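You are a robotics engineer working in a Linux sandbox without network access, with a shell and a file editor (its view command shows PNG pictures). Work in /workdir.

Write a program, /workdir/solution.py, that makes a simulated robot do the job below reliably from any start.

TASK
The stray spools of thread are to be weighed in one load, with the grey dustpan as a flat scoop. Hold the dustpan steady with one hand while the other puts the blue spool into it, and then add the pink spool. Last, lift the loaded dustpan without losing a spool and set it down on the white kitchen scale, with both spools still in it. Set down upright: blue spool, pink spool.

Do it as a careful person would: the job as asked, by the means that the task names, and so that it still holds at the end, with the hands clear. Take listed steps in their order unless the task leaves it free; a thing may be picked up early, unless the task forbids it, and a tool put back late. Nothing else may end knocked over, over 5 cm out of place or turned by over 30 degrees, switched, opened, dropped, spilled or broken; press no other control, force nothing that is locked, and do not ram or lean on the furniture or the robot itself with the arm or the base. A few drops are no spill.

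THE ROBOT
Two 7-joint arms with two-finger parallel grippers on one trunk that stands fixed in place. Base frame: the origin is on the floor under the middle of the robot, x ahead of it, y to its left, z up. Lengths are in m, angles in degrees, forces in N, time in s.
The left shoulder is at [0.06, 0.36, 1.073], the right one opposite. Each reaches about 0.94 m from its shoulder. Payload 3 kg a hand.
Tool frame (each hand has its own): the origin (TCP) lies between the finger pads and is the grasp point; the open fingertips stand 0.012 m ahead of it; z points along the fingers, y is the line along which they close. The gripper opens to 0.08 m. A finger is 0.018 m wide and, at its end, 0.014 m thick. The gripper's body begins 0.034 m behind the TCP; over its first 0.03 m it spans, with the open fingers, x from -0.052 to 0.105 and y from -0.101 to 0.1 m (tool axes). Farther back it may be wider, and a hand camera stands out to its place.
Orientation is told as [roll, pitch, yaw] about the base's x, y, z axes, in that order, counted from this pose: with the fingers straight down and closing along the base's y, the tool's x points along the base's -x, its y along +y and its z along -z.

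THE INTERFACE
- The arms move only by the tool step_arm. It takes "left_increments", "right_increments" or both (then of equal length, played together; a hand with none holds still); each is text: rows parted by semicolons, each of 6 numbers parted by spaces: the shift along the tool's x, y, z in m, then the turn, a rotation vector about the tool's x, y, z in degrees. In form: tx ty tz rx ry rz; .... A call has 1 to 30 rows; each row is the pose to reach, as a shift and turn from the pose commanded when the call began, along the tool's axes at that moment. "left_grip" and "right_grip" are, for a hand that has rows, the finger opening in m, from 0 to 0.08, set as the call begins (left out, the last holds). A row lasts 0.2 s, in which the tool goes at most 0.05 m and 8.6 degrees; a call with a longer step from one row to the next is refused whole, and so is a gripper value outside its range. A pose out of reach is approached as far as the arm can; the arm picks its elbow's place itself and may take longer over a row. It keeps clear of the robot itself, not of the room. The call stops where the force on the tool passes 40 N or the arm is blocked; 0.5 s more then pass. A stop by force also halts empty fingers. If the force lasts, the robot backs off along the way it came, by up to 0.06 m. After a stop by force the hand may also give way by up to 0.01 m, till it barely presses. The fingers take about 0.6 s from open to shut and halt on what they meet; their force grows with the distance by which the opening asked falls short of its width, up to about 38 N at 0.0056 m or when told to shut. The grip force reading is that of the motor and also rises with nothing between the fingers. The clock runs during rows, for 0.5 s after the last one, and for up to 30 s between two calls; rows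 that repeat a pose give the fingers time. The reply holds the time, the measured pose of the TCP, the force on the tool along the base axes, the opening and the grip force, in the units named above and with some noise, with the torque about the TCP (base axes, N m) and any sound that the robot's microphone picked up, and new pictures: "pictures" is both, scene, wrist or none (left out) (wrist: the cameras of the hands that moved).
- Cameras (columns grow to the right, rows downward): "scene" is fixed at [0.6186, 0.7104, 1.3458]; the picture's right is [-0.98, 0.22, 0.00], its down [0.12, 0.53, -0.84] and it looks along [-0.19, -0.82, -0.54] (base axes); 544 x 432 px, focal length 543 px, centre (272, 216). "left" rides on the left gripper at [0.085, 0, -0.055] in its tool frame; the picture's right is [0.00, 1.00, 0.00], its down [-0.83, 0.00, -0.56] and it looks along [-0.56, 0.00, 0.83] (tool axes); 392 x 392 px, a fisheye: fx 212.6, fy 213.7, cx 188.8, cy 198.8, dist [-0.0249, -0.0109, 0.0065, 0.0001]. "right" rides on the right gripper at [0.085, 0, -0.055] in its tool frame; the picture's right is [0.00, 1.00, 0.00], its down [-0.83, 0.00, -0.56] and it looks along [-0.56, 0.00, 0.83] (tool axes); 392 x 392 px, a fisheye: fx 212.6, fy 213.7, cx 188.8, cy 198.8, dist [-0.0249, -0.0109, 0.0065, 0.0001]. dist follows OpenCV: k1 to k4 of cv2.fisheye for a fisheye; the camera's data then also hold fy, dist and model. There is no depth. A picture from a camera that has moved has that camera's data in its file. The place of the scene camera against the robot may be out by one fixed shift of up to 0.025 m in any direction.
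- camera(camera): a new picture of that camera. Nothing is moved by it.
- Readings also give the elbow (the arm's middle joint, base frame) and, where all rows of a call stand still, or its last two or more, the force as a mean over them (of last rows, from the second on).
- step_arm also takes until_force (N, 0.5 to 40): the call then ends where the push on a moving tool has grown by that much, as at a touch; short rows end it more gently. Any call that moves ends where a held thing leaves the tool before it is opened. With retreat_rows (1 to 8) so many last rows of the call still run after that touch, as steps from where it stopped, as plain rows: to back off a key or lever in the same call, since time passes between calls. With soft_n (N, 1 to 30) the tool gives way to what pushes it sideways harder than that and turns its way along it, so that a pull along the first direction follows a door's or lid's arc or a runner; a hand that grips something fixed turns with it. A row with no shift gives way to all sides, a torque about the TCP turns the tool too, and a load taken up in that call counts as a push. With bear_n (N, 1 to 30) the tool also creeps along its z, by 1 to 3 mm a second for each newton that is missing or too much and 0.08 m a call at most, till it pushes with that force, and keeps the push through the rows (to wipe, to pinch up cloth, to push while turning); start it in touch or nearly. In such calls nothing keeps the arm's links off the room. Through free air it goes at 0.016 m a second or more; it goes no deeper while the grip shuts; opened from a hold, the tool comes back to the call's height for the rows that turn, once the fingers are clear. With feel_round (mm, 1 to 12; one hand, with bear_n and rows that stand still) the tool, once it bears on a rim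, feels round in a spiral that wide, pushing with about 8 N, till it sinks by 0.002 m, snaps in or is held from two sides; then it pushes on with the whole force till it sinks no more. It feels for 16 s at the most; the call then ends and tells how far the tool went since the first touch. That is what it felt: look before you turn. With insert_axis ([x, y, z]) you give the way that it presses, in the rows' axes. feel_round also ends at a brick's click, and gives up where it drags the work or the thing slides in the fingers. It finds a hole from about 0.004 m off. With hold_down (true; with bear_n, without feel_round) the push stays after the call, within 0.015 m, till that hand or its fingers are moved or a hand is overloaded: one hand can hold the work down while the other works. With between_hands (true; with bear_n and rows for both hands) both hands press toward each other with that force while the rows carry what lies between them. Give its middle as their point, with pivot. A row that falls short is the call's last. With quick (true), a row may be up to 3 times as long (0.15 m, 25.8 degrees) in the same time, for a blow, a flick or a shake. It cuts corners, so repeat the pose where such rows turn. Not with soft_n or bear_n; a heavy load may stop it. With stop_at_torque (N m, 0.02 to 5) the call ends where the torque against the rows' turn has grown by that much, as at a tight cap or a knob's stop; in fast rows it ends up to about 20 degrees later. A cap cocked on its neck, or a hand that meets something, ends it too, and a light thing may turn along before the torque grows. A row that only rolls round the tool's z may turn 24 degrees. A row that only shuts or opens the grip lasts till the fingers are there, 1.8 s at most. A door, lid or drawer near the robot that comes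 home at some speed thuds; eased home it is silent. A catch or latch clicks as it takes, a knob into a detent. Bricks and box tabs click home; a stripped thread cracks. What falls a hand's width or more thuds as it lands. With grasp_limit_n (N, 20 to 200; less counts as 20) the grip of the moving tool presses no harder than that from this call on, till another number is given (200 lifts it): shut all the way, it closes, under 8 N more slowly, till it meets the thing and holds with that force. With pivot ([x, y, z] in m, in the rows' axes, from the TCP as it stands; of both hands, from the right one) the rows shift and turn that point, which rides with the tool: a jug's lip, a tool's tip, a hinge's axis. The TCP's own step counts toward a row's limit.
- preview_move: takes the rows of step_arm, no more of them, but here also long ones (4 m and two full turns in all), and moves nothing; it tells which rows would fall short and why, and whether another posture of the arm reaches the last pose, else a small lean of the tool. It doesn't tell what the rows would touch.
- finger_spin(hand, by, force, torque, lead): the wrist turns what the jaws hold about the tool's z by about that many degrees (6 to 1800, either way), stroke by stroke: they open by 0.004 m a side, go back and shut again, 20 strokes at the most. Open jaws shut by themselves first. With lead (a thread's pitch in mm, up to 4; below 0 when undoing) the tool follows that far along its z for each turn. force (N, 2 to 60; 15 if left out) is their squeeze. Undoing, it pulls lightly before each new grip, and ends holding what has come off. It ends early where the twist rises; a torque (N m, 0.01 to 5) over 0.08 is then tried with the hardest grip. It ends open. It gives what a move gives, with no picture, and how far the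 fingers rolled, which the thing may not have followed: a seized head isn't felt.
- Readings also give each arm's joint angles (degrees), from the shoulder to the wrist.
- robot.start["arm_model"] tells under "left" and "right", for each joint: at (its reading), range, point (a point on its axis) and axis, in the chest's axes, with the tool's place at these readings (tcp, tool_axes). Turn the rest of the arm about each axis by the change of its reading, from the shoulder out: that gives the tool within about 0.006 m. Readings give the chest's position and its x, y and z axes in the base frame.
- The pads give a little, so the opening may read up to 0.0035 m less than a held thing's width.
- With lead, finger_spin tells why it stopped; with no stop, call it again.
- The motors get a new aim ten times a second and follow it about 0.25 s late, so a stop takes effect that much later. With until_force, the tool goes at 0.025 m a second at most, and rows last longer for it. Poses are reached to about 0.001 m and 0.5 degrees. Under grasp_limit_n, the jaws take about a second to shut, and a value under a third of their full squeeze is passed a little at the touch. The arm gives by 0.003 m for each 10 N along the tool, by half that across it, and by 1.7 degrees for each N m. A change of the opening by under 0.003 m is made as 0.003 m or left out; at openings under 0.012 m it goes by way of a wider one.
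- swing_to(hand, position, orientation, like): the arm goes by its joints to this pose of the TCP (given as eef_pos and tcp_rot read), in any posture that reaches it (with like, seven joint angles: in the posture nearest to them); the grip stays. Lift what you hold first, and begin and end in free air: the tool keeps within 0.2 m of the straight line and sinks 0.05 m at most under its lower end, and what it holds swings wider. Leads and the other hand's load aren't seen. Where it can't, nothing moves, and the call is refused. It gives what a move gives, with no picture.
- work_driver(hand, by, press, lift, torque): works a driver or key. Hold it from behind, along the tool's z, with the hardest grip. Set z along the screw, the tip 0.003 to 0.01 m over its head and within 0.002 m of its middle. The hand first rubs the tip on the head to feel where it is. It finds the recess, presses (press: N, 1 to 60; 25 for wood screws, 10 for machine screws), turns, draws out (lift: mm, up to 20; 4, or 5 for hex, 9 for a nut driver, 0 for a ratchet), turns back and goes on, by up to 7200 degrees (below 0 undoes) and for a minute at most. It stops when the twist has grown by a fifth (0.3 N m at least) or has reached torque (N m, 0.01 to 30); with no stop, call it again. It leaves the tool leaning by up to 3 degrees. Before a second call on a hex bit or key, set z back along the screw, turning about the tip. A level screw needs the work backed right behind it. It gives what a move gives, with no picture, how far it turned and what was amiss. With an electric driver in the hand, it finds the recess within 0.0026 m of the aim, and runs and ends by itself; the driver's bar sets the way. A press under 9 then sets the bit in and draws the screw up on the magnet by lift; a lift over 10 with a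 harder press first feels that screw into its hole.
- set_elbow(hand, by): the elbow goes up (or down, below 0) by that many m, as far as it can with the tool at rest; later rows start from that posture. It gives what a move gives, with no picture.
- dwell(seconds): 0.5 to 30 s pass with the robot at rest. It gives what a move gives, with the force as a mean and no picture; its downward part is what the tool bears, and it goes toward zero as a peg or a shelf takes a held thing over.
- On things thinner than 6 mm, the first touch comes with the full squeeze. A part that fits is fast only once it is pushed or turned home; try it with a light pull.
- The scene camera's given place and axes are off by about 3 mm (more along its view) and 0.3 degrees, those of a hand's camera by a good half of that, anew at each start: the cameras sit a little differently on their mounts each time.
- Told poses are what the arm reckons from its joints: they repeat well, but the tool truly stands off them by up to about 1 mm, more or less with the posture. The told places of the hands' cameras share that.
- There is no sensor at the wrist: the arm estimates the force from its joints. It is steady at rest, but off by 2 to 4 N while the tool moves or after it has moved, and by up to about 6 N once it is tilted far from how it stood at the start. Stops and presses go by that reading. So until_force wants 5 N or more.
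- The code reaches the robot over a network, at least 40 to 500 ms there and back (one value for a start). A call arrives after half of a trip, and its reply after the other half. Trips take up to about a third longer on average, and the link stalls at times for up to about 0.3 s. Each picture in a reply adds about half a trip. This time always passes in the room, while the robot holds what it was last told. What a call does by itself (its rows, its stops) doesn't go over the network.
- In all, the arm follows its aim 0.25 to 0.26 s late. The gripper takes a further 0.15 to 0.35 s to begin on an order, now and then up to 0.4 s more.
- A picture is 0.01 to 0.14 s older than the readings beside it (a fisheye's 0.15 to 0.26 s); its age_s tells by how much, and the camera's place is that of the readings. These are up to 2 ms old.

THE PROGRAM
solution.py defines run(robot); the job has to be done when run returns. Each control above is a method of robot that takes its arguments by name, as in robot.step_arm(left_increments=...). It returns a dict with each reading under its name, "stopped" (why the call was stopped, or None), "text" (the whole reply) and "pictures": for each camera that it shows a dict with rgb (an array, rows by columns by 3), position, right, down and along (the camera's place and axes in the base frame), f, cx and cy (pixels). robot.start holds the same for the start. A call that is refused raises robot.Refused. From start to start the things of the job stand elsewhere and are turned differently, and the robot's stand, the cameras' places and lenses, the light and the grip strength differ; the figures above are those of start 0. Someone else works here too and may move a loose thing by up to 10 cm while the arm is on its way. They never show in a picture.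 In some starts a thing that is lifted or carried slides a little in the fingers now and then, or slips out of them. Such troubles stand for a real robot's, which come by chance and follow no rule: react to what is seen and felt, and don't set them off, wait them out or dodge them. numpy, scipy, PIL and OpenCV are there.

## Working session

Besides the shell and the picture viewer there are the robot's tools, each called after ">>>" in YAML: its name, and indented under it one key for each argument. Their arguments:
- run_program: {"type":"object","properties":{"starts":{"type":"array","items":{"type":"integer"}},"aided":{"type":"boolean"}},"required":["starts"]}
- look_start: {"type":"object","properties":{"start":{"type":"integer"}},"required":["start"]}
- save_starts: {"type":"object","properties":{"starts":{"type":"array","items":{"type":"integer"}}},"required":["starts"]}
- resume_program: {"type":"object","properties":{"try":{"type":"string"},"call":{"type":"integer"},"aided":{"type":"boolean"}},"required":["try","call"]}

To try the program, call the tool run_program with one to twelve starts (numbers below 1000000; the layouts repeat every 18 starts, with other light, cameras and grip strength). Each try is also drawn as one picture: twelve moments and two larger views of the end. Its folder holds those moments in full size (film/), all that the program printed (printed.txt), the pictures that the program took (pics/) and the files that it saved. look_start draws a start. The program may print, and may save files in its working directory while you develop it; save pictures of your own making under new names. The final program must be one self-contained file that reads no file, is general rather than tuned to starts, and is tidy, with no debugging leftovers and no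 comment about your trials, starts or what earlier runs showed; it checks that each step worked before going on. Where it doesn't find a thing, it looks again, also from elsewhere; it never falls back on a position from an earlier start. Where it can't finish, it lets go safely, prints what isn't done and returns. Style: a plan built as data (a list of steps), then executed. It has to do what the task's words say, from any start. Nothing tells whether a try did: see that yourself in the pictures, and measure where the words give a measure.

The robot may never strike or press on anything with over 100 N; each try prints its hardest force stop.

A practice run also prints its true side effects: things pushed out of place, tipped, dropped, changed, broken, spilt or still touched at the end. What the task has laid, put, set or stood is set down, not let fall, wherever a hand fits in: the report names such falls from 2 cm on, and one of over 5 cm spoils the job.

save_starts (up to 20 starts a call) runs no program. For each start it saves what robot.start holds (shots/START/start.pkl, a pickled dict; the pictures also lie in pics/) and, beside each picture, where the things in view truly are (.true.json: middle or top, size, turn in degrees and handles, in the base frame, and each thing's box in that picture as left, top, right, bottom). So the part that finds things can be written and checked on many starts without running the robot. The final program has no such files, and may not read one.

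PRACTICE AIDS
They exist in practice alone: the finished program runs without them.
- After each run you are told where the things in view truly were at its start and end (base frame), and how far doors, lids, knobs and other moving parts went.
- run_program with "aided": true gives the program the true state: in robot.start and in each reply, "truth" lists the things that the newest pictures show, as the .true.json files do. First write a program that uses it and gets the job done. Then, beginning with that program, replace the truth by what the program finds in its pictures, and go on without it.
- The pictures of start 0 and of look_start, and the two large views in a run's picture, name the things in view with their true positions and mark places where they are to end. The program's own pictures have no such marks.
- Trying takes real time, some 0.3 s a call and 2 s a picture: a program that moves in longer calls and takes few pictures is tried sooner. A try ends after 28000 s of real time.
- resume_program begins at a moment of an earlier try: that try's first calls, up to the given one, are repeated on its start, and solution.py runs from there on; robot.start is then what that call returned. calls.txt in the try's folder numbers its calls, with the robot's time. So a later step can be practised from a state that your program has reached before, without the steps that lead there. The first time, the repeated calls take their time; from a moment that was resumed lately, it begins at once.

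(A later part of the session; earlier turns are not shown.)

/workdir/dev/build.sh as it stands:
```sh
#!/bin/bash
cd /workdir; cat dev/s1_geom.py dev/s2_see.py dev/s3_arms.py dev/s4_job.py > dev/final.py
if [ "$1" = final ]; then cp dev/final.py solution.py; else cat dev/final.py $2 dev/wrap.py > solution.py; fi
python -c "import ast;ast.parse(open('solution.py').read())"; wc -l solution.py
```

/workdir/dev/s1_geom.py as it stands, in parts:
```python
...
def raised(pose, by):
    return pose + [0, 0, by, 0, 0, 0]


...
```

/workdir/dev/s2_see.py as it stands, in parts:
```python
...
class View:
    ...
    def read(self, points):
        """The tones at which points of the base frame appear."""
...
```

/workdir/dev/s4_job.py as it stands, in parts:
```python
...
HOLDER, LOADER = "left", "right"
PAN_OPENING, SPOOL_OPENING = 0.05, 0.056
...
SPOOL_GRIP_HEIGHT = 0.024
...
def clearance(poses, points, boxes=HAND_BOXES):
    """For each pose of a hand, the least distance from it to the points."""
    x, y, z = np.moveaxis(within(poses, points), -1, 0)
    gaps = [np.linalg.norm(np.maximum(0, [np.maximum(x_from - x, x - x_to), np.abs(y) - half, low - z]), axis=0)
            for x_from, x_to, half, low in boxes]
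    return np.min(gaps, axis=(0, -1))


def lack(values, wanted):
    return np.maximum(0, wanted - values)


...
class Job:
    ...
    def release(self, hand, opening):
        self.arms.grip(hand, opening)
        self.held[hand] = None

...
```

```bash
cd /workdir && cat dev/s4_job.py
```

```text
# ---------------------------------------------------------------- grips and room for them

HOLDER, LOADER = "left", "right"
PAN_OPENING, SPOOL_OPENING = 0.05, 0.056
# The steadying grip is far back on the handle, which leaves room for the other hand. The lifting
# grip is deep and has the fingers against the back wall, which keeps the dustpan from drooping.
STEADY_GRIP = np.array([-0.14, 0, 0.05, 0, 0, 0])
LIFT_GRIP = np.array([-0.0545, 0, 0.033, 0, -3, 0])
HANDLE_ROOT = (-0.052, 0.0, 0.045)
SPOOL_GRIP_HEIGHT = 0.024
SPOTS = ((0.065, 0.045), (0.065, -0.045), (0.065, 0.07), (0.065, -0.07), (0.065, 0.0))
PAN_CLEARANCE, CARRY_STRIDE = 0.024, 0.035

# The hand as boxes (x from, x to, half width, lowest z) that go on upward: fingers, links, body, camera.
HAND_BOXES = ((-0.011, 0.011, SPOOL_OPENING / 2 + 0.016, -0.012), (-0.014, 0.014, SPOOL_OPENING / 2 + 0.04, 0.008),
              (-0.05, 0.052, 0.1, 0.034), (-0.105, -0.05, 0.04, 0.036))
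HELD_SPOOL_BOX = (-0.016, 0.016, 0.016, -SPOOL_GRIP_HEIGHT - 0.006)

LOOKOUTS = (("left", pose_of(0.42, 0.25, 0.34)), ("right", pose_of(0.42, -0.18, 0.34)),
            ("right", pose_of(0.40, -0.36, 0.26, 55)), ("left", pose_of(0.42, 0.30, 0.26, -75)),
            ("right", pose_of(0.58, -0.22, 0.30)), ("left", pose_of(0.58, 0.15, 0.30, -20)),
            ("right", pose_of(0.45, -0.12, 0.24, 180)))
PARKED = {"left": pose_of(0.42, 0.45, 0.30), "right": pose_of(0.40, -0.40, 0.28, 35)}


def clearance(poses, points, boxes=HAND_BOXES):
    """For each pose of a hand, the least distance from it to the points."""
    x, y, z = np.moveaxis(within(poses, points), -1, 0)
    gaps = [np.linalg.norm(np.maximum(0, [np.maximum(x_from - x, x - x_to), np.abs(y) - half, low - z]), axis=0)
            for x_from, x_to, half, low in boxes]
    return np.min(gaps, axis=(0, -1))


def lack(values, wanted):
    return np.maximum(0, wanted - values)


def steady_pose(pan):
    """The holding hand on the handle, leaning away from the other hand as far as is easy on its arm."""
    poses = [combined(pan, STEADY_GRIP - [0, 0, 0, 0, lean, 0]) for lean in (15, 8, 0)]
    return min(poses, key=lambda pose: strain(HOLDER, pose))


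def lift_pose(pan, back=0.0):
    return combined(pan, LIFT_GRIP - [back, 0, 0, 0, 0, 0])


def awkwardness(pan):
    """Zero if one hand can hold the dustpan where it lies while the other comes in over its lip."""
    loading = combined(pan, [SPOTS[0][0], 0, 0.03, 0, 0, 180])
    return (strain(HOLDER, steady_pose(pan)) + strain(HOLDER, lift_pose(pan)) + strain(LOADER, loading)
            + max(0.0, abs(wrap(pan[5] + 90)) - 45) * 0.005)


def blend(hand, start, end, count):
    """Poses of the dustpan on its way, turning in the direction that the holding hand can follow."""
    turn = unwound(hand, lift_pose(end))[5] - unwound(hand, lift_pose(start))[5]
    return np.linspace(start, np.r_[end[:5], start[5] + turn], count)


# ---------------------------------------------------------------- the job

class Job:
    """What is known of the things, and the acts that the plan is made of."""

    def __init__(self, robot):
        self.arms = Arms(robot)
        self.pan = self.scale = None
        self.spools = dict.fromkeys(THREADS)
        self.overview = []
        self.held = dict.fromkeys(SHOULDERS)
        self.set_down = set()
        self.pan_in_hand = None

    # What holds, as last seen

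    def in_pan(self, colour):
        spool = self.spools[colour]
        if colour not in self.set_down or spool is None or not stands(spool):
            return False
        local = within(self.pan, spool[:3])
        return outside_pan(local) < -0.01 and local[0] < 0.125

    def loaded(self):
        return all(self.in_pan(colour) for colour in THREADS)

    def ready_to_load(self):
        return self.loaded() or awkwardness(self.pan) < 0.045

    def steadied(self):
        return self.loaded() or self.holds(HOLDER)

    def on_scale(self):
        off = within(self.scale, placed(self.pan, PAN_BALANCE)[0]) - SCALE_PLATFORM
        button = within(self.pan, placed(self.scale, SCALE_BUTTON)[0])
        return "dustpan" in self.set_down and np.all(np.abs(off[:2]) < (0.05, 0.065)) and outside_pan(button) > 0.01

    def holds(self, hand):
        return self.held[hand] is not None and 0.01 < self.arms.opening(hand) < 0.035

    # Looking

    def floor_under(self, point):
        if self.pan is not None and outside_pan(within(self.pan, point)) < 0:
            return placed(self.pan, [*within(self.pan, point)[:2], PAN_FLOOR])[0, 2] - TABLE
        return SCALE_TOP if self.scale is not None and over_scale(self.scale, point) else 0.0

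    def see_pan(self, views):
        pose = find_pan(views, self.scale, self.pan)
        if pose is not None:
            self.pan = pose
        return pose

    def see_scale(self, views):
        pose = find_scale([view if self.pan is None else view.blanked(PAN, self.pan) for view in views], self.scale)
        if pose is not None:
            self.scale = pose
        return pose

    def see_spool(self, views, colour):
        pose = find_spool(views, colour, self.floor_under)
        if pose is not None:
            self.spools[colour] = pose
        return pose

    def survey(self):
        """Look over the table, from more places while anything is missing."""
        self.overview = []
        for hand, lookout in LOOKOUTS:
            self.arms.travel(hand, lookout)
            self.overview.append(self.arms.look(hand))
            if len(self.overview) < 2:
                continue
            found = {"dustpan": self.see_pan(self.overview)}
            self.see_scale(self.overview)
            found["scale"] = self.scale
            found.update({colour + " spool": self.see_spool(self.overview, colour) for colour in THREADS})
            missing = [name for name, pose in found.items() if pose is None]
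            if not missing:
                return
        raise Trouble("not found: " + ", ".join(missing))

    def look_into_pan(self):
        """The loading hand looks at the dustpan and what it holds from over the lip."""
        lookout = eased(LOADER, combined(resting(self.pan, None), [0.135, 0, 0.18, 0, 0, 180]))
        self.arms.travel(LOADER, lookout)
        views = [self.arms.look(LOADER)]
        if self.see_pan(views) is None:
            raise Trouble("the dustpan isn't where it was held")
        return views

    def approach(self, hand, poses_for, see):
        """Bring the hand close over a thing until two looks in a row show it at rest under the hand."""
        for _ in range(4):
            self.arms.travel(hand, eased(hand, poses_for()[0]))
            before = see([self.arms.look(hand)])
            if before is None:
                break
            self.arms.reach(hand, poses_for()[1])
            first = see([self.arms.look(hand)])
            if first is not None and distance(before, first) < 0.01:
                self.arms.wait(0.5)
                second = see([self.arms.look(hand)])
                if second is not None and distance(first, second) < 0.004:
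                    return
        raise Trouble(f"the {hand} hand lost sight of what it was going for")

    # Gripping and letting go

    def close_on(self, hand, name):
        self.held[hand] = name
        self.set_down.discard(name)
        self.arms.grip(hand, 0.0)
        self.check_hold(hand)

    def check_hold(self, hand):
        if not self.holds(hand):
            raise Trouble(f"the {hand} hand doesn't hold the {self.held[hand]} thing")

    def release(self, hand, opening):
        self.arms.grip(hand, opening)
        self.held[hand] = None

    def let_go(self):
        """Set down whatever is held, open the hands and take them up."""
        for hand in (LOADER, HOLDER):
            pose = self.arms.pose(hand)
            if self.holds(hand):
                if self.held[hand] == "dustpan":
                    self.arms.feel(hand, raised(pose, -0.06 if self.pan_in_hand is not None else 0))
                else:
                    self.arms.feel(hand, raised(pose, TABLE + 0.013 - pose[2]))
                self.release(hand, PAN_OPENING)
            self.arms.rise(hand)
            self.release(hand, SPOOL_OPENING)
        self.pan_in_hand = None

    # The dustpan

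    def straddle_handle(self, hand, grip_pose):
        """Bring the open fingers down on both sides of the handle."""
        def poses_for():
            return combined(resting(self.pan, None), [-0.05, 0, 0.23, 0, 0, 0]), raised(grip_pose(self.pan), 0.07)

        self.arms.grip(hand, PAN_OPENING)
        self.approach(hand, poses_for, self.see_pan)
        if not self.arms.feel(hand, grip_pose(self.pan)):
            raise Trouble(f"the {hand} hand met something on its way down to the handle")

    def hold_pan(self):
        self.straddle_handle(HOLDER, steady_pose)
        self.close_on(HOLDER, "dustpan")
        self.look_into_pan()

    def grip_to_lift(self, hand):
        """With the fingers about the handle: slide them up to the back wall, shut them and note how the dustpan sits."""
        self.release(hand, PAN_OPENING)
        self.pan_in_hand = None
        if not (self.arms.feel(hand, lift_pose(self.pan, 0.013)) and self.arms.feel(hand, lift_pose(self.pan, -0.004))):
            raise Trouble(f"the {hand} hand met something along the handle")
        self.close_on(hand, "dustpan")
        hand_pose, views = self.arms.pose(hand), [self.arms.look(hand)]
        self.pan = combined(hand_pose, inverse(LIFT_GRIP))
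        seen = fit(views, outline_score(PAN), self.pan, (0.006, 0.006, 0.005, 3, 3, 3), 8, HANDLE_ROOT)
        if outline_quality(views, PAN, seen)[0] < 0.6:
            raise Trouble("the dustpan doesn't sit in the hand as it should")
        self.pan_in_hand = combined(inverse(hand_pose), seen)

    def sag(self, hand):
        """How far the dustpan's lowest corner has sunk in the hand since it was gripped."""
        gripped, views = combined(self.arms.pose(hand), self.pan_in_hand), [self.arms.look(hand)]
        seen = fit(views, outline_score(PAN), combined(gripped, [0, 0, -0.008, 0, 2, 0]),
                   (0.003, 0.002, 0.016, 3, 6, 1), 9, HANDLE_ROOT)
        if outline_quality(views, PAN, seen)[0] < 0.5:
            return np.inf
        return (placed(gripped, PAN_CORNERS) - placed(seen, PAN_CORNERS))[:, 2].max()

    def fly_pan(self, hand, goal):
        """Lift the dustpan and carry it over the goal in short strides; stops and tells so where it slides."""
        height = goal[2] - TABLE + PAN_CLEARANCE
        start, end = (pose_of(pose[0], pose[1], height, pose[5]) for pose in (self.pan, goal))
        way = placed(blend(hand, start, end, 20), PAN_CORNERS)
        strides = int(np.ceil(np.linalg.norm(np.diff(way, axis=0), axis=-1).max(1).sum() / CARRY_STRIDE))
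        for stride, pose in enumerate(blend(hand, start, end, strides + 1)):
            arrived = self.arms.move(hand, lift_pose(pose), 0.06 if stride else 0.03)
            self.pan = combined(self.arms.pose(hand), inverse(LIFT_GRIP))
            self.check_hold(hand)
            if not arrived or self.sag(hand) > 0.014:
                return False
        return True

    def move_pan(self, hand, goal_for):
        """Carry the dustpan to a goal; if it slides in the fingers, set it down there and grip it anew."""
        if not self.holds(hand):
            self.straddle_handle(hand, lambda pan: lift_pose(pan, 0.013))
        for _ in range(6):
            self.grip_to_lift(hand)
            arrived = self.fly_pan(hand, goal_for())
            self.pan = resting(self.pan, self.scale)
            landed = self.arms.feel(hand, lift_pose(self.pan), above=0.03)
            if not landed:
                raise Trouble("the dustpan came down on something")
            if arrived:
                self.release(hand, PAN_OPENING)
                self.pan_in_hand = None
                self.arms.move(hand, combined(self.arms.pose(hand), [-0.013, 0, 0.001, 0, 0, 0]), 0.04)
                self.arms.travel(hand, PARKED[hand])
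                return
            print("The dustpan slid in the fingers; gripping it anew.")
        raise Trouble("the dustpan keeps sliding")

    def turn_goal(self, hand):
        """The nearest place with room for the dustpan at which it can be loaded."""
        spools = np.array([spool[:3] for spool in self.spools.values()])
        edges = placed(self.scale, SCALE[0].points)

        def cost(goal):
            way = blend(hand, self.pan, goal, 9)
            return (distance(goal, self.pan) + 5 * awkwardness(goal) + 10 * strain(hand, lift_pose(goal))
                    + 10 * lack(outside_pan(within(way, spools)).min(), 0.035)
                    + 3 * lack(outside_pan(within(goal, spools)).min(), 0.07)
                    + 10 * lack(outside_pan(within(goal, edges)).min(), 0.02))

        return min((pose_of(self.pan[0] + dx, self.pan[1] + dy, 0.0, yaw) for dx, dy, yaw in
                    lattice(np.arange(0, 0.11, 0.025), np.arange(-0.1, 0.11, 0.04), np.arange(-90, -45, 8))), key=cost)

    def turn_pan(self):
        hand = min(SHOULDERS, key=lambda hand: strain(hand, lift_pose(self.pan)))
        for other in SHOULDERS:
            if other != hand:
                self.arms.travel(other, PARKED[other])
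        self.move_pan(hand, lambda: self.turn_goal(hand))
        self.survey()

    def scale_goal(self):
        """The dustpan well on the platform, off the button, with little overhang and within the arm's reach."""
        dx, dy, yaw = lattice(np.arange(-0.04, 0.041, 0.005), np.arange(-0.05, 0.051, 0.005), np.arange(-180, 180, 5)).T
        middles = np.c_[placed(self.scale, SCALE_PLATFORM) + np.c_[dx, dy, 0 * dx], 0 * dx, 0 * dx, yaw]
        goals = combined(middles, np.r_[np.negative(PAN_BALANCE), 0, 0, 0])
        button = outside_pan(within(goals, placed(self.scale, SCALE_BUTTON)))[:, 0]
        overhang = (np.abs(within(self.scale, placed(goals, PAN_CORNERS))[..., :2]) - SCALE_HALF).max((1, 2))
        cost = (np.hypot(dx, dy) + 0.0001 * np.abs(wrap(yaw - self.pan[5])) + 5 * lack(button, 0.024)
                + 2 * lack(0.095, overhang) + 10 * strain(HOLDER, lift_pose(goals)))
        return goals[cost.argmin()]

    def look_at_scale(self):
        middle = placed(self.scale, SCALE_PLATFORM)[0]
        self.arms.travel(LOADER, eased(LOADER, pose_of(middle[0] - 0.09, middle[1], 0.26)))
        return [self.arms.look(LOADER)]

    def weigh(self):
        if self.see_scale(self.look_at_scale()) is None and outside_pan(within(self.pan, self.scale[:3])) > 0.1:
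            self.scale = None
            raise Trouble("the scale isn't where it was")
        self.arms.travel(LOADER, PARKED[LOADER])
        self.move_pan(HOLDER, self.scale_goal)
        self.set_down.add("dustpan")
        views = self.look_at_scale()
        if self.see_pan(views) is None or any(self.see_spool(views, colour) is None for colour in THREADS):
            raise Trouble("the dustpan or a spool isn't seen on the scale")
        self.see_scale(views)

    # The spools

    def obstacles(self, colour):
        """Points on everything known that the hand must not touch while it handles this spool."""
        things = [(PAN, self.pan), (SCALE, self.scale)] + [(SPOOL, pose) for other, pose in self.spools.items() if other != colour]
        return np.vstack([placed(pose, part.points[::1 if part is PAN_BODY else 4]) for parts, pose in things for part in parts])

    def off_table(self, poses):
        """For each pose, the share of the hand's rim that isn't over bare table and so may meet furniture."""
        rim = placed(poses, [(-0.125, -0.04, 0), (-0.125, 0.04, 0), (0, -0.12, 0), (0, 0.12, 0)])
        rim[..., 2] = TABLE
        tones = np.array([view.read(rim) for view in self.overview])
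        return 1 - (wood(tones) * tones[..., 3]).max(0).mean(-1)

    def spool_grips(self, colour):
        """The easiest pair of poses, of one lean, in which to take the spool up and to stand it in the dustpan."""
        spool, points, holder = self.spools[colour], self.obstacles(colour), self.arms.pose(HOLDER)
        best = None
        for lean in (0, 10, 20):
            takes = np.array([np.r_[spool[:2], spool[2] - SPOOL_HALF + SPOOL_GRIP_HEIGHT, 0, -lean, yaw] for yaw in range(0, 360, 10)])
            puts = np.array([combined(self.pan, [x, y, PAN_FLOOR + SPOOL_GRIP_HEIGHT, 0, -lean, 180]) for x, y in SPOTS])
            apart = np.linalg.norm(placed(puts, [0, 0, 0.12])[:, 0] - placed(holder, [0, 0, 0.12]), axis=1)
            put_cost = (10 * strain(LOADER, puts) + 10 * lack(clearance(puts, points), 0.01) + 2 * lack(apart, 0.215)
                        + 0.001 * np.arange(len(puts)))
            put = puts[put_cost.argmin()]
            take_cost = (10 * strain(LOADER, takes) + 10 * lack(clearance(takes, points), 0.012) + 0.03 * self.off_table(takes)
                         + 0.0001 * np.abs(twist(LOADER, takes) - twist(LOADER, put)))
            cost = put_cost.min() + take_cost.min() + 0.002 * lean
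            if best is None or cost < best[0]:
                best = cost, takes[take_cost.argmin()], put
        return best[1:]

    def load(self, colour):
        grips = []

        def poses_for():
            grips[:] = self.spool_grips(colour)
            take = grips[0]
            lookout = combined(pose_of(take[0], take[1], TRAVEL_HEIGHT, take[5]), [-0.06, 0, 0, 0, take[4] / 2, 0])
            return lookout, raised(take, 0.052)

        self.arms.grip(LOADER, SPOOL_OPENING)
        self.approach(LOADER, poses_for, lambda views: self.see_spool(views, colour))
        if not stands(self.spools[colour]):
            raise Trouble(f"the {colour} spool lies on its side")
        take, put = np.r_[self.spools[colour][:2], grips[0][2:]], grips[1]
        if not self.arms.feel(LOADER, take):
            raise Trouble(f"the {LOADER} hand met something on its way down to the {colour} spool")
        self.close_on(LOADER, colour)

        way, points = np.linspace(unwound(LOADER, take), unwound(LOADER, put), 40), self.obstacles(colour)
        lift = next((lift for lift in (0.03, 0.045) if clearance(raised(way, lift), points, HAND_BOXES + (HELD_SPOOL_BOX,)).min() > 0.008), 0.065)
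        self.arms.reach(LOADER, raised(take, lift), 0.06)
        self.check_hold(LOADER)
        self.arms.reach(LOADER, raised(put, lift), 0.1)
        self.check_hold(LOADER)
        self.check_hold(HOLDER)
        if not self.arms.feel(LOADER, raised(put, -0.001), above=0.008):
            raise Trouble(f"the {colour} spool came down on something")
        self.check_hold(LOADER)
        self.release(LOADER, SPOOL_OPENING)
        self.set_down.add(colour)
        self.arms.rise(LOADER)
        views = self.look_into_pan()
        if any(self.see_spool(views, placed_one) is None for placed_one in THREADS if placed_one in self.set_down):
            raise Trouble("a spool isn't seen in the dustpan")


# ---------------------------------------------------------------- the plan

Step = namedtuple("Step", "name act is_done args", defaults=[()])

PLAN = (
    Step("turn the dustpan's mouth toward the loading hand", Job.turn_pan, Job.ready_to_load),
    Step("hold the dustpan steady", Job.hold_pan, Job.steadied),
    Step("stand the blue spool in the dustpan", Job.load, Job.in_pan, ("blue",)),
    Step("stand the pink spool in the dustpan", Job.load, Job.in_pan, ("pink",)),
    Step("set the loaded dustpan on the scale", Job.weigh, lambda job: job.on_scale() and job.loaded()),
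)
ATTEMPTS = 8


def run(robot):
    job = Job(robot)
    to_do = list(PLAN)
    for _ in range(ATTEMPTS):
        try:
            job.survey()
            to_do = list(PLAN)
            while to_do:
                step = to_do[0]
                if not step.is_done(job, *step.args):
                    step.act(job, *step.args)
                    if not step.is_done(job, *step.args):
                        raise Trouble("this didn't work: " + step.name)
                to_do.pop(0)
            print("Done: the dustpan is on the scale with both spools upright in it.")
            return
        except (Trouble, robot.Refused) as trouble:
            print(f"Trouble: {trouble}.")
            job.let_go()
    print("Not done: " + "; ".join(step.name for step in to_do) + ".")
```

```bash
cd /workdir && cat runs/013_start1/trace.txt | cut -c1-220
```

```text
1 t=1.5 survey/travel l [0.4198, 0.2497, 1.0801] [0.1, -0.1, -0.2] op 0.0800 F [0.2, 0.6, 0.8] q [16, -31, 1, 148, 0, 63, 17]  
2 LOOK#0 left survey/look
3 t=4.1 survey/travel r [0.4191, -0.1801, 1.0809] [-0.3, -0.1, -0.2] op 0.0800 F [-1.1, -0.3, -1.2] q [25, -26, 1, 144, 0, 62, 26]  
4 LOOK#1 right survey/look
   SEE pan [0.383, 0.323, 0.74, 0.0, 0.0, -88.345] q [0.88 1.32] err -0.0 -1.0 yaw 0.7 tilt 0
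   SEE scale [0.695, -0.172, 0.74, 0.0, 0.0, -0.011] q [0.97 1.88] err 0.3 -1.7 yaw -0.0 tilt 0
   SEE blue [0.449, -0.183, 0.762, 0.0, 0.0, 0.0] q 0.62  err -1.2 -4.6 tilt 0
   SEE pink [0.338, -0.01, 0.762, 0.0, 0.0, 0.0] q 0.54  err -1.8 -2.2 tilt 0
5 t=8.0 hold_pan/straddle_handle/grip l [0.4201, 0.2496, 1.0801] [0.1, 0.1, -0.2] op 0.0501 F [0.1, 1.4, 0.9] q [16, -31, 1, 148, 0, 63, 16]  
6 t=11.5 hold_pan/straddle_handle/approach/travel l [0.3827, 0.373, 0.9702] [0.1, 0.1, -88.4] op 0.0501 F [-0.5, -0.1, 1.0] q [-1, -32, -1, 166, -1, 46, -90]  
7 LOOK#2 left hold_pan/straddle_handle/approach/look
   SEE pan [0.381, 0.324, 0.74, 0.0, 0.0, -88.828] q [0.88 0.94] err -1.8 0.3 yaw 0.2 tilt 0
8 t=15.2 hold_pan/straddle_handle/approach/reach/move l [0.3779, 0.4647, 0.8592] [-0.1, -14.9, -88.7] op 0.0501 F [-1.6, -0.2, 1.3] q [5, -7, -28, 164, 21, 30, -130]  
9 LOOK#3 left hold_pan/straddle_handle/approach/look
   SEE pan [0.398, 0.26, 0.74, 0.0, 0.0, -87.931] q [0.9  0.61] err -2.1 0.4 yaw -0.9 tilt 0
10 t=18.1 hold_pan/straddle_handle/approach/travel/rise/move l [0.3777, 0.4642, 0.9009] [-0.1, -14.8, -88.7] op 0.0501 F [-1.5, 0.0, -0.5] q [1, -16, -25, 164, 11, 37, -121]  
11 t=20.1 hold_pan/straddle_handle/approach/travel l [0.3961, 0.3104, 0.97] [0.2, 0.0, -88.0] op 0.0501 F [-0.4, 0.3, 0.2] q [9, -29, 0, 164, 0, 45, -79]  
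12 LOOK#4 left hold_pan/straddle_handle/approach/look
   SEE pan [0.398, 0.261, 0.74, 0.0, 0.0, -87.846] q [0.9  0.96] err -1.8 1.0 yaw -0.8 tilt 0
13 t=23.8 hold_pan/straddle_handle/approach/reach/move l [0.3922, 0.4011, 0.8599] [-0.2, -14.8, -87.8] op 0.0501 F [-1.0, -1.1, 3.0] q [16, -8, -27, 165, 25, 27, -121]  
14 LOOK#5 left hold_pan/straddle_handle/approach/look
   SEE pan [0.397, 0.261, 0.74, 0.0, 0.0, -88.218] q [0.9  0.73] err -2.9 1.4 yaw -1.2 tilt 0
15 t=26.2 hold_pan/straddle_handle/approach/wait r [0.42, -0.1797, 1.0802] [0.2, 0.0, -0.1] op 0.0800 F [-0.4, 0.5, -0.5] q [25, -26, 1, 144, 1, 62, 26]  
16 LOOK#6 left hold_pan/straddle_handle/approach/look
   SEE pan [0.397, 0.261, 0.74, 0.0, 0.0, -88.275] q [0.91 0.73] err -3.0 1.5 yaw -1.3 tilt 0
17 t=31.5 hold_pan/straddle_handle/feel/move l [0.3927, 0.4006, 0.7899] [0.0, -15.2, -88.2] op 0.0501 F [-1.5, 0.4, 1.9] q [19, 10, -22, 159, 60, 22, -150]  
18 t=33.1 hold_pan/close_on/grip l [0.3928, 0.4007, 0.79] [-0.1, -15.2, -88.0] op 0.0220 F [-0.7, 0.8, 3.2] q [19, 10, -22, 159, 60, 22, -150]  
19 t=35.6 hold_pan/look_into_pan/travel r [0.401, 0.1264, 0.9203] [0.1, 0.1, 91.7] op 0.0800 F [-0.6, 0.5, 0.1] q [54, 19, 1, 117, 0, 44, -36]  
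20 LOOK#7 right hold_pan/look_into_pan/look
   SEE pan [0.4, 0.26, 0.74, 0.0, 0.0, -87.839] q [0.8  0.91] err 2.1 0.3 yaw 0.2 tilt 0
21 t=38.0 load/grip r [0.4012, 0.1265, 0.9198] [0.1, 0.0, 91.5] op 0.0560 F [-1.0, 0.9, 0.3] q [54, 19, 1, 117, 0, 44, -36]  
   SPOOL_GRIPS [[0.4488, -0.1826, 0.764, 0.0, 0.0, 60.0], [0.4025, 0.1953, 0.7685, 0.0, 0.0, 92.1609]] 
22 t=41.0 load/approach/travel r [0.4192, -0.2338, 0.8999] [0.0, -0.2, 60.0] op 0.0560 F [-0.5, -1.5, -1.8] q [20, -10, 0, 160, 0, 30, -41]  
23 LOOK#8 right load/approach/look
   SEE blue [0.45, -0.178, 0.762, 0.0, 0.0, 0.0] q 0.53  err -0.4 0.5 tilt 0
   SPOOL_GRIPS [[0.4496, -0.1775, 0.764, 0.0, 0.0, 60.0], [0.4025, 0.1953, 0.7685, 0.0, 0.0, 92.1609]] 
24 t=45.0 load/approach/reach/move r [0.4495, -0.1779, 0.816] [0.1, 0.0, 60.0] op 0.0560 F [3.0, -1.7, -1.5] q [22, 12, 2, 150, -1, 18, -34]  
25 LOOK#9 right load/approach/look
   SEE blue [0.451, -0.178, 0.762, 0.0, 0.0, 0.0] q 0.65  err 0.7 -0.0 tilt 0
26 t=46.8 load/approach/wait r [0.4493, -0.179, 0.8158] [0.1, 0.0, 60.0] op 0.0560 F [3.5, -1.6, -0.9] q [22, 12, 2, 150, -1, 18, -34]  
27 LOOK#10 right load/approach/look
   SEE blue [0.451, -0.178, 0.762, 0.0, 0.0, 0.0] q 0.65  err 0.8 -0.1 tilt 0
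28 t=50.8 load/feel/move r [0.4509, -0.1776, 0.7649] [0.1, 0.0, 60.0] op 0.0560 F [1.4, -0.2, -1.3] q [23, 22, 2, 148, -3, 10, -33]  
29 t=52.4 load/close_on/grip r [0.451, -0.1776, 0.7645] [0.0, 0.3, 60.0] op 0.0168 F [0.9, 0.0, 0.4] q [24, 22, 1, 148, -3, 10, -33]  
30 t=54.4 load/reach/move r [0.4501, -0.1782, 0.7939] [0.1, 0.3, 59.9] op 0.0168 F [0.4, -1.1, -0.8] q [23, 16, 2, 149, -2, 15, -33]  
31 t=60.9 load/reach/move r [0.402, 0.1951, 0.7999] [-0.6, -0.4, 92.2] op 0.0168 F [2.2, -0.7, -2.8] q [47, 40, 12, 103, -13, 37, -26]  
32 t=63.5 load/feel/move r [0.4025, 0.195, 0.7686] [0.1, 0.0, 92.1] op 0.0168 F [0.8, -0.2, 0.7] q [48, 44, 11, 101, -13, 36, -26]  
33 t=64.9 load/release/grip r [0.4025, 0.195, 0.7674] [0.1, 0.0, 92.1] op 0.0558 F [-0.2, -0.5, -2.0] q [48, 45, 11, 101, -14, 35, -26]  
34 t=67.9 load/rise/move r [0.4025, 0.1957, 0.8999] [0.1, 0.0, 92.1] op 0.0558 F [1.2, 0.7, -1.3] q [45, 30, 15, 103, -10, 48, -28]  
35 t=69.3 load/look_into_pan/travel r [0.4053, 0.125, 0.9206] [0.2, -0.1, 92.1] op 0.0558 F [0.0, -0.9, 0.5] q [53, 19, 2, 117, 0, 44, -37]  
36 LOOK#11 right load/look_into_pan/look
   SEE pan [0.399, 0.26, 0.74, 0.0, 0.0, -87.738] q [0.78 0.88] err 1.3 -0.3 yaw 0.3 tilt 0
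   SEE blue [0.403, 0.195, 0.766, 0.0, 0.0, 0.0] q 0.59  err 1.4 0.7 tilt 0
37 t=71.4 load/grip r [0.4052, 0.1253, 0.9204] [0.3, 0.1, 92.1] op 0.0558 F [-0.2, -0.8, 0.4] q [53, 19, 2, 117, -1, 44, -37]  
   SPOOL_GRIPS [[0.3382, -0.0102, 0.764, 0.0, 0.0, 160.0], [0.4469, 0.1965, 0.7685, 0.0, 0.0, 92.2622]] 
38 t=74.2 load/approach/travel r [0.3949, -0.031, 0.9006] [0.1, 0.0, 159.9] op 0.0558 F [0.7, -0.2, -0.2] q [41, 4, 3, 143, 0, 34, -115]  
39 LOOK#12 right load/approach/look
   SEE pink [0.339, -0.006, 0.762, 0.0, 0.0, 0.0] q 0.62  err -0.6 1.7 tilt 0
   SPOOL_GRIPS [[0.3394, -0.0063, 0.764, 0.0, 0.0, 160.0], [0.4469, 0.1965, 0.7685, 0.0, 0.0, 92.2622]] 
40 t=77.0 load/approach/reach/move r [0.3394, -0.006, 0.8157] [0.2, 0.0, 159.9] op 0.0558 F [0.4, 0.1, -3.3] q [46, 15, 5, 146, -4, 20, -105]  
41 LOOK#13 right load/approach/look
   SEE pink [0.34, -0.006, 0.762, 0.0, 0.0, 0.0] q 0.68  err 0.0 1.5 tilt 0
42 t=78.8 load/approach/wait r [0.3395, -0.0061, 0.8158] [0.2, 0.0, 159.9] op 0.0558 F [0.5, 0.2, -3.4] q [46, 15, 5, 146, -4, 20, -105]  
43 LOOK#14 right load/approach/look
   SEE pink [0.34, -0.006, 0.762, 0.0, 0.0, 0.0] q 0.67  err -0.0 1.5 tilt 0
44 t=82.8 load/feel/move r [0.3397, -0.0058, 0.764] [-0.2, -0.1, 159.9] op 0.0558 F [-0.8, -1.4, 0.3] q [48, 24, 2, 144, -4, 12, -105]  
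45 t=84.6 load/close_on/grip r [0.3398, -0.0058, 0.7641] [-0.2, -0.1, 160.3] op 0.0166 F [-0.2, -1.3, -0.2] q [48, 24, 2, 144, -4, 12, -106]  
46 t=87.4 load/reach/move r [0.3399, -0.0066, 0.8285] [0.2, 0.0, 159.7] op 0.0166 F [1.2, 0.6, 0.4] q [46, 12, 5, 146, -3, 21, -106]  
47 t=91.8 load/reach/move r [0.4453, 0.1965, 0.8348] [-0.4, -0.5, 92.5] op 0.0166 F [0.0, -0.5, -3.3] q [61, 40, -7, 98, 6, 43, -41]  
48 t=95.9 load/feel/move r [0.4475, 0.1964, 0.7682] [0.2, 0.3, 92.2] op 0.0166 F [0.5, 1.7, 0.9] q [61, 48, -7, 94, 8, 39, -42]  
49 t=97.3 load/release/grip r [0.4479, 0.1965, 0.7672] [0.2, 0.3, 92.2] op 0.0556 F [0.4, 1.8, 0.8] q [61, 48, -7, 94, 8, 39, -42]  
50 t=100.4 load/rise/move r [0.4471, 0.1963, 0.9008] [0.2, 0.3, 92.2] op 0.0556 F [1.0, -1.5, -1.0] q [62, 34, -7, 96, 5, 51, -40]  
51 t=102.0 load/look_into_pan/travel r [0.4047, 0.1247, 0.92] [-0.1, 0.1, 92.1] op 0.0556 F [1.9, -0.7, -2.8] q [53, 19, 1, 117, -1, 44, -37]  
52 LOOK#15 right load/look_into_pan/look
   SEE pan [0.399, 0.26, 0.74, 0.0, 0.0, -87.795] q [0.8  0.88] err 1.3 -0.4 yaw 0.2 tilt 0
   SEE blue [0.383, 0.194, 0.766, 0.0, 0.0, 0.0] q 0.61  err 0.1 1.3 tilt 0
   SEE pink [0.448, 0.196, 0.766, 0.0, 0.0, 0.0] q 0.42  err 0.4 0.9 tilt 0
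53 t=105.6 weigh/look_at_scale/travel r [0.6238, -0.1716, 1.0006] [0.1, 0.2, -0.2] op 0.0556 F [-0.4, 0.3, -1.0] q [19, 12, 0, 114, 0, 54, 18]  
54 LOOK#16 right weigh/look_at_scale/look
   SEE scale [0.695, -0.171, 0.74, 0.0, 0.0, 0.127] q [0.97 1.  ] err -0.5 -0.8 yaw 0.1 tilt 0
55 t=108.6 weigh/travel r [0.4004, -0.3997, 1.0205] [-0.2, -0.1, 34.9] op 0.0556 F [0.8, -0.5, -1.3] q [-6, -34, -1, 159, 0, 54, -41]  
56 t=110.0 weigh/move_pan/grip_to_lift/release/grip l [0.3926, 0.4006, 0.7897] [-0.1, -15.3, -88.3] op 0.0501 F [-2.2, -1.1, -0.5] q [19, 11, -22, 159, 60, 22, -150]  
57 t=114.5 weigh/move_pan/grip_to_lift/feel/move l [0.3972, 0.3272, 0.7732] [0.1, -3.1, -87.7] op 0.0501 F [-0.9, 1.8, -0.5] q [33, 16, -16, 160, 58, 8, -128]  
58 t=116.5 weigh/move_pan/grip_to_lift/feel/move l [0.3974, 0.3106, 0.7732] [0.1, -3.0, -87.7] op 0.0501 F [-1.6, 1.9, 0.0] q [37, 16, -17, 159, 59, 9, -126]  
59 t=118.7 weigh/move_pan/grip_to_lift/close_on/grip l [0.3974, 0.3106, 0.7733] [0.1, -3.1, -87.8] op 0.0218 F [-1.6, 1.4, -0.1] q [37, 16, -17, 159, 59, 9, -126]  
60 LOOK#17 left weigh/move_pan/grip_to_lift/look
   SCALE_GOAL [0.6876, -0.1686, 0.758, 0.0, 0.0, -5.0] 
61 t=122.7 weigh/move_pan/fly_pan/move l [0.3971, 0.3099, 0.8137] [0.0, -2.7, -87.7] op 0.0218 F [-1.9, 1.0, -4.0] q [49, 5, -35, 165, 28, 12, -101]  
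62 LOOK#18 left weigh/move_pan/fly_pan/sag/look
   SAG 0.0038 ([0.4, 0.255, 0.812], 1)
63 t=125.0 weigh/move_pan/fly_pan/move l [0.4078, 0.2904, 0.8154] [0.0, -3.0, -83.8] op 0.0218 F [-1.5, 1.6, -2.6] q [50, 6, -34, 163, 29, 12, -95]  
64 LOOK#19 left weigh/move_pan/fly_pan/sag/look
   SAG 0.0048 ([0.414, 0.236, 0.813], 1)
65 t=127.4 weigh/move_pan/fly_pan/move l [0.417, 0.269, 0.815] [-0.1, -2.8, -80.1] op 0.0218 F [-1.9, 1.0, -2.9] q [52, 8, -32, 160, 30, 13, -89]  
66 LOOK#20 left weigh/move_pan/fly_pan/sag/look
   SAG 0.0042 ([0.427, 0.215, 0.813], 1)
67 t=129.8 weigh/move_pan/fly_pan/move l [0.4277, 0.2485, 0.815] [0.0, -3.3, -76.0] op 0.0218 F [-2.6, 0.6, -2.1] q [53, 10, -30, 158, 32, 14, -84]  
68 LOOK#21 left weigh/move_pan/fly_pan/sag/look
   SAG 0.0033 ([0.442, 0.195, 0.813], 0)
69 t=132.2 weigh/move_pan/fly_pan/move l [0.4381, 0.2266, 0.8151] [0.1, -3.0, -71.9] op 0.0218 F [-1.2, 1.6, -1.6] q [58, 12, -33, 155, 34, 16, -79]  
70 LOOK#22 left weigh/move_pan/fly_pan/sag/look
   SAG 0.0045 ([0.456, 0.175, 0.813], 1)
71 t=134.6 weigh/move_pan/fly_pan/move l [0.4476, 0.2064, 0.8157] [-0.2, -2.9, -68.0] op 0.0218 F [-1.2, 1.5, -1.4] q [60, 14, -33, 152, 34, 17, -72]  
72 LOOK#23 left weigh/move_pan/fly_pan/sag/look
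   SAG 0.0057 ([0.469, 0.155, 0.813], 1)
73 t=136.9 weigh/move_pan/fly_pan/move l [0.458, 0.1841, 0.8142] [0.0, -3.2, -64.2] op 0.0218 F [-0.8, 0.0, -1.6] q [61, 16, -32, 149, 35, 18, -67]  
74 LOOK#24 left weigh/move_pan/fly_pan/sag/look
   SAG 0.0038 ([0.483, 0.135, 0.812], 1)
75 t=139.3 weigh/move_pan/fly_pan/move l [0.4683, 0.1617, 0.8152] [0.4, -2.9, -60.5] op 0.0218 F [-0.5, 1.3, -2.9] q [64, 18, -32, 146, 34, 19, -60]  
76 LOOK#25 left weigh/move_pan/fly_pan/sag/look
   SAG 0.0069 ([0.496, 0.114, 0.812], 1)
77 t=141.7 weigh/move_pan/fly_pan/move l [0.4795, 0.1386, 0.8145] [-0.3, -3.0, -56.2] op 0.0218 F [-1.8, 1.0, -3.0] q [64, 21, -32, 142, 35, 22, -54]  
78 LOOK#26 left weigh/move_pan/fly_pan/sag/look
   SAG 0.0043 ([0.511, 0.093, 0.812], 1)
79 t=144.1 weigh/move_pan/fly_pan/move l [0.4892, 0.118, 0.8153] [-0.2, -2.8, -52.4] op 0.0218 F [-1.0, 1.2, -2.4] q [66, 23, -32, 138, 35, 23, -48]  
80 LOOK#27 left weigh/move_pan/fly_pan/sag/look
   SAG 0.0061 ([0.523, 0.075, 0.813], 1)
81 t=146.5 weigh/move_pan/fly_pan/move l [0.5009, 0.0941, 0.815] [0.1, -3.1, -48.1] op 0.0218 F [-0.5, 0.3, -2.9] q [69, 26, -34, 134, 36, 25, -43]  
82 LOOK#28 left weigh/move_pan/fly_pan/sag/look
   SAG 0.0068 ([0.538, 0.054, 0.813], 1)
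83 t=148.8 weigh/move_pan/fly_pan/move l [0.5118, 0.0724, 0.8148] [0.0, -3.3, -44.4] op 0.0218 F [-2.3, 0.7, -2.3] q [69, 29, -34, 130, 36, 27, -38]  
84 LOOK#29 left weigh/move_pan/fly_pan/sag/look
   SAG 0.0061 ([0.551, 0.034, 0.813], 1)
85 t=151.2 weigh/move_pan/fly_pan/move l [0.5227, 0.0484, 0.8153] [0.2, -2.7, -40.4] op 0.0218 F [-0.8, 0.7, -2.9] q [70, 32, -34, 125, 36, 30, -31]  
86 LOOK#30 left weigh/move_pan/fly_pan/sag/look
   SAG 0.0104 ([0.565, 0.013, 0.812], 1)
87 t=153.6 weigh/move_pan/fly_pan/move l [0.5339, 0.0261, 0.8153] [-0.2, -3.0, -36.6] op 0.0218 F [0.4, 0.5, -2.6] q [70, 34, -34, 121, 36, 32, -26]  
88 LOOK#31 left weigh/move_pan/fly_pan/sag/look
   SAG 0.007 ([0.578, -0.007, 0.812], 1)
89 t=156.0 weigh/move_pan/fly_pan/move l [0.5453, 0.0021, 0.8145] [0.0, -2.9, -32.5] op 0.0218 F [-0.2, 0.2, -2.5] q [72, 38, -35, 115, 37, 35, -20]  
90 LOOK#32 left weigh/move_pan/fly_pan/sag/look
   SAG 0.005 ([0.592, -0.028, 0.812], 1)
91 t=158.3 weigh/move_pan/fly_pan/move l [0.5575, -0.0213, 0.8148] [0.3, -3.4, -28.8] op 0.0218 F [-0.6, 0.7, -2.6] q [72, 41, -35, 110, 37, 37, -14]  
92 LOOK#33 left weigh/move_pan/fly_pan/sag/look
   SAG 0.0071 ([0.606, -0.048, 0.813], 1)
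93 t=160.7 weigh/move_pan/fly_pan/move l [0.5691, -0.0453, 0.8147] [-0.2, -2.8, -24.9] op 0.0218 F [-1.3, 2.0, -3.1] q [71, 44, -35, 104, 37, 40, -9]  
94 LOOK#34 left weigh/move_pan/fly_pan/sag/look
   SAG 0.008 ([0.62, -0.068, 0.812], 2)
95 t=163.1 weigh/move_pan/fly_pan/move l [0.5826, -0.0678, 0.8153] [0.0, -2.8, -20.8] op 0.0218 F [-1.0, 1.1, -3.6] q [71, 48, -35, 98, 36, 44, -2]  
96 LOOK#35 left weigh/move_pan/fly_pan/sag/look
   SAG 0.0114 ([0.634, -0.087, 0.813], 2)
97 t=165.7 weigh/move_pan/fly_pan/move l [0.5938, -0.0921, 0.815] [0.2, -3.2, -16.9] op 0.0218 F [0.3, 0.3, -2.2] q [71, 52, -36, 91, 37, 46, 3]  
98 LOOK#36 left weigh/move_pan/fly_pan/sag/look
   SAG 0.0097 ([0.647, -0.108, 0.813], 1)
99 t=168.3 weigh/move_pan/fly_pan/move l [0.6074, -0.1156, 0.8148] [-0.2, -3.1, -12.7] op 0.0218 F [-1.5, 1.1, -2.3] q [69, 56, -36, 83, 37, 50, 10]  
100 LOOK#37 left weigh/move_pan/fly_pan/sag/look
   SAG 0.0074 ([0.662, -0.127, 0.812], 1)
101 t=170.8 weigh/move_pan/fly_pan/move l [0.6202, -0.1399, 0.8155] [-0.2, -3.1, -8.8] op 0.0218 F [-1.4, 0.6, -2.0] q [67, 60, -36, 74, 36, 54, 16]  
102 LOOK#38 left weigh/move_pan/fly_pan/sag/look
   SAG 0.0089 ([0.675, -0.148, 0.813], 1)
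103 t=173.4 weigh/move_pan/fly_pan/move l [0.6329, -0.1637, 0.8145] [0.1, -2.8, -4.8] op 0.0218 F [-1.6, 0.8, -1.1] q [64, 66, -36, 62, 36, 60, 24]  
104 LOOK#39 left weigh/move_pan/fly_pan/sag/look
   SAG 0.0062 ([0.688, -0.168, 0.811], 2)
105 t=176.2 weigh/move_pan/feel/move l [0.6336, -0.1643, 0.7922] [0.2, -3.6, -4.9] op 0.0218 F [-1.0, 0.5, 1.1] q [63, 68, -35, 62, 36, 57, 24]  
106 t=177.6 weigh/move_pan/release/grip l [0.6337, -0.1642, 0.7913] [0.3, -3.1, -4.9] op 0.0499 F [-1.3, 0.4, 0.2] q [63, 69, -35, 61, 36, 58, 24]  
107 t=179.4 weigh/move_pan/move l [0.6208, -0.1629, 0.7919] [0.3, -3.2, -4.9] op 0.0499 F [-0.2, 1.1, -0.1] q [65, 66, -35, 66, 36, 56, 24]  
108 t=182.2 weigh/move_pan/travel/rise/move l [0.6208, -0.1626, 0.8995] [0.3, -3.1, -4.9] op 0.0499 F [0.1, 0.1, -0.7] q [68, 57, -39, 68, 33, 64, 24]  
109 t=185.7 weigh/move_pan/travel l [0.4197, 0.4498, 1.0399] [-0.2, 0.0, 0.0] op 0.0499 F [-0.1, 0.8, -0.1] q [-13, -29, -1, 153, 0, 57, -14]  
110 t=188.2 weigh/look_at_scale/travel r [0.6229, -0.1699, 1.0] [0.0, 0.1, 0.1] op 0.0556 F [0.8, 0.0, -2.5] q [15, 12, 4, 114, -1, 54, 19]  
111 LOOK#40 right weigh/look_at_scale/look
   SEE pan [0.687, -0.169, 0.758, 0.0, 0.0, -4.874] q [0.84 0.97] err -2.2 -0.5 yaw 0.1 tilt 0
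   SEE blue [0.754, -0.193, 0.784, 0.0, 0.0, 0.0] q 0.52  err -1.1 -1.0 tilt 0
   SEE pink [0.758, -0.127, 0.784, 0.0, 0.0, 0.0] q 0.39  err -1.9 -0.0 tilt 0
   SEE scale [0.694, -0.171, 0.74, 0.0, 0.0, 0.027] q [0.43 1.  ] err -0.8 -0.6 yaw 0.0 tilt 0
PRINT Done: the dustpan is on the scale with both spools upright in it.
```

```bash
cd /workdir && python - <<'EOF'
import re
p='dev/s4_job.py'; s=open(p).read()
s=s.replace("PAN_OPENING, SPOOL_OPENING = 0.05, 0.056","PAN_OPENING, SPOOL_OPENING, PUT_OPENING = 0.05, 0.056, 0.042")
s=s.replace("SPOTS = ((0.065, 0.045), (0.065, -0.045), (0.065, 0.07), (0.065, -0.07), (0.065, 0.0))",
 "SPOTS = ((0.065, 0.04), (0.065, -0.04), (0.065, 0.06), (0.065, -0.06), (0.065, 0.015), (0.065, -0.015))")
s=s.replace('''# The hand as boxes (x from, x to, half width, lowest z) that go on upward: fingers, links, body, camera.
HAND_BOXES = ((-0.011, 0.011, SPOOL_OPENING / 2 + 0.016, -0.012), (-0.014, 0.014, SPOOL_OPENING / 2 + 0.04, 0.008),
              (-0.05, 0.052, 0.1, 0.034), (-0.105, -0.05, 0.04, 0.036))
HELD_SPOOL_BOX = (-0.016, 0.016, 0.016, -SPOOL_GRIP_HEIGHT - 0.006)

''','')
s=s.replace('''def clearance(poses, points, boxes=HAND_BOXES):
    """For each pose of a hand, the least distance from it to the points."""
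    x, y, z''','''def clearance(poses, points, opening, hanging=0.012):
    """For each pose of a hand, the least distance to the points from it and from what hangs so far under its TCP."""
    # Fingers, links, body and camera, as boxes (x from, x to, half width, lowest z) that go on upward.
    boxes = ((-0.014, 0.014, opening / 2 + 0.016, -hanging), (-0.014, 0.014, opening / 2 + 0.035, 0.008),
             (-0.05, 0.052, 0.1, 0.034), (-0.105, -0.05, 0.04, 0.036))
    x, y, z''')
s=s.replace("lack(clearance(puts, points), 0.01)","lack(clearance(puts, points, PUT_OPENING), 0.01)")
s=s.replace("lack(clearance(takes, points), 0.012)","lack(clearance(takes, points, SPOOL_OPENING), 0.012)")
s=s.replace("clearance(raised(way, lift), points, HAND_BOXES + (HELD_SPOOL_BOX,)).min() > 0.008","clearance(raised(way, lift), points, 0.02, 0.03).min() > 0.008")
s=s.replace('''        self.release(LOADER, SPOOL_OPENING)
        self.set_down.add(colour)''','''        self.release(LOADER, PUT_OPENING)
        self.set_down.add(colour)''')
open(p,'w').write(s)
EOF
dev/build.sh
```

```text
1060 solution.py
```

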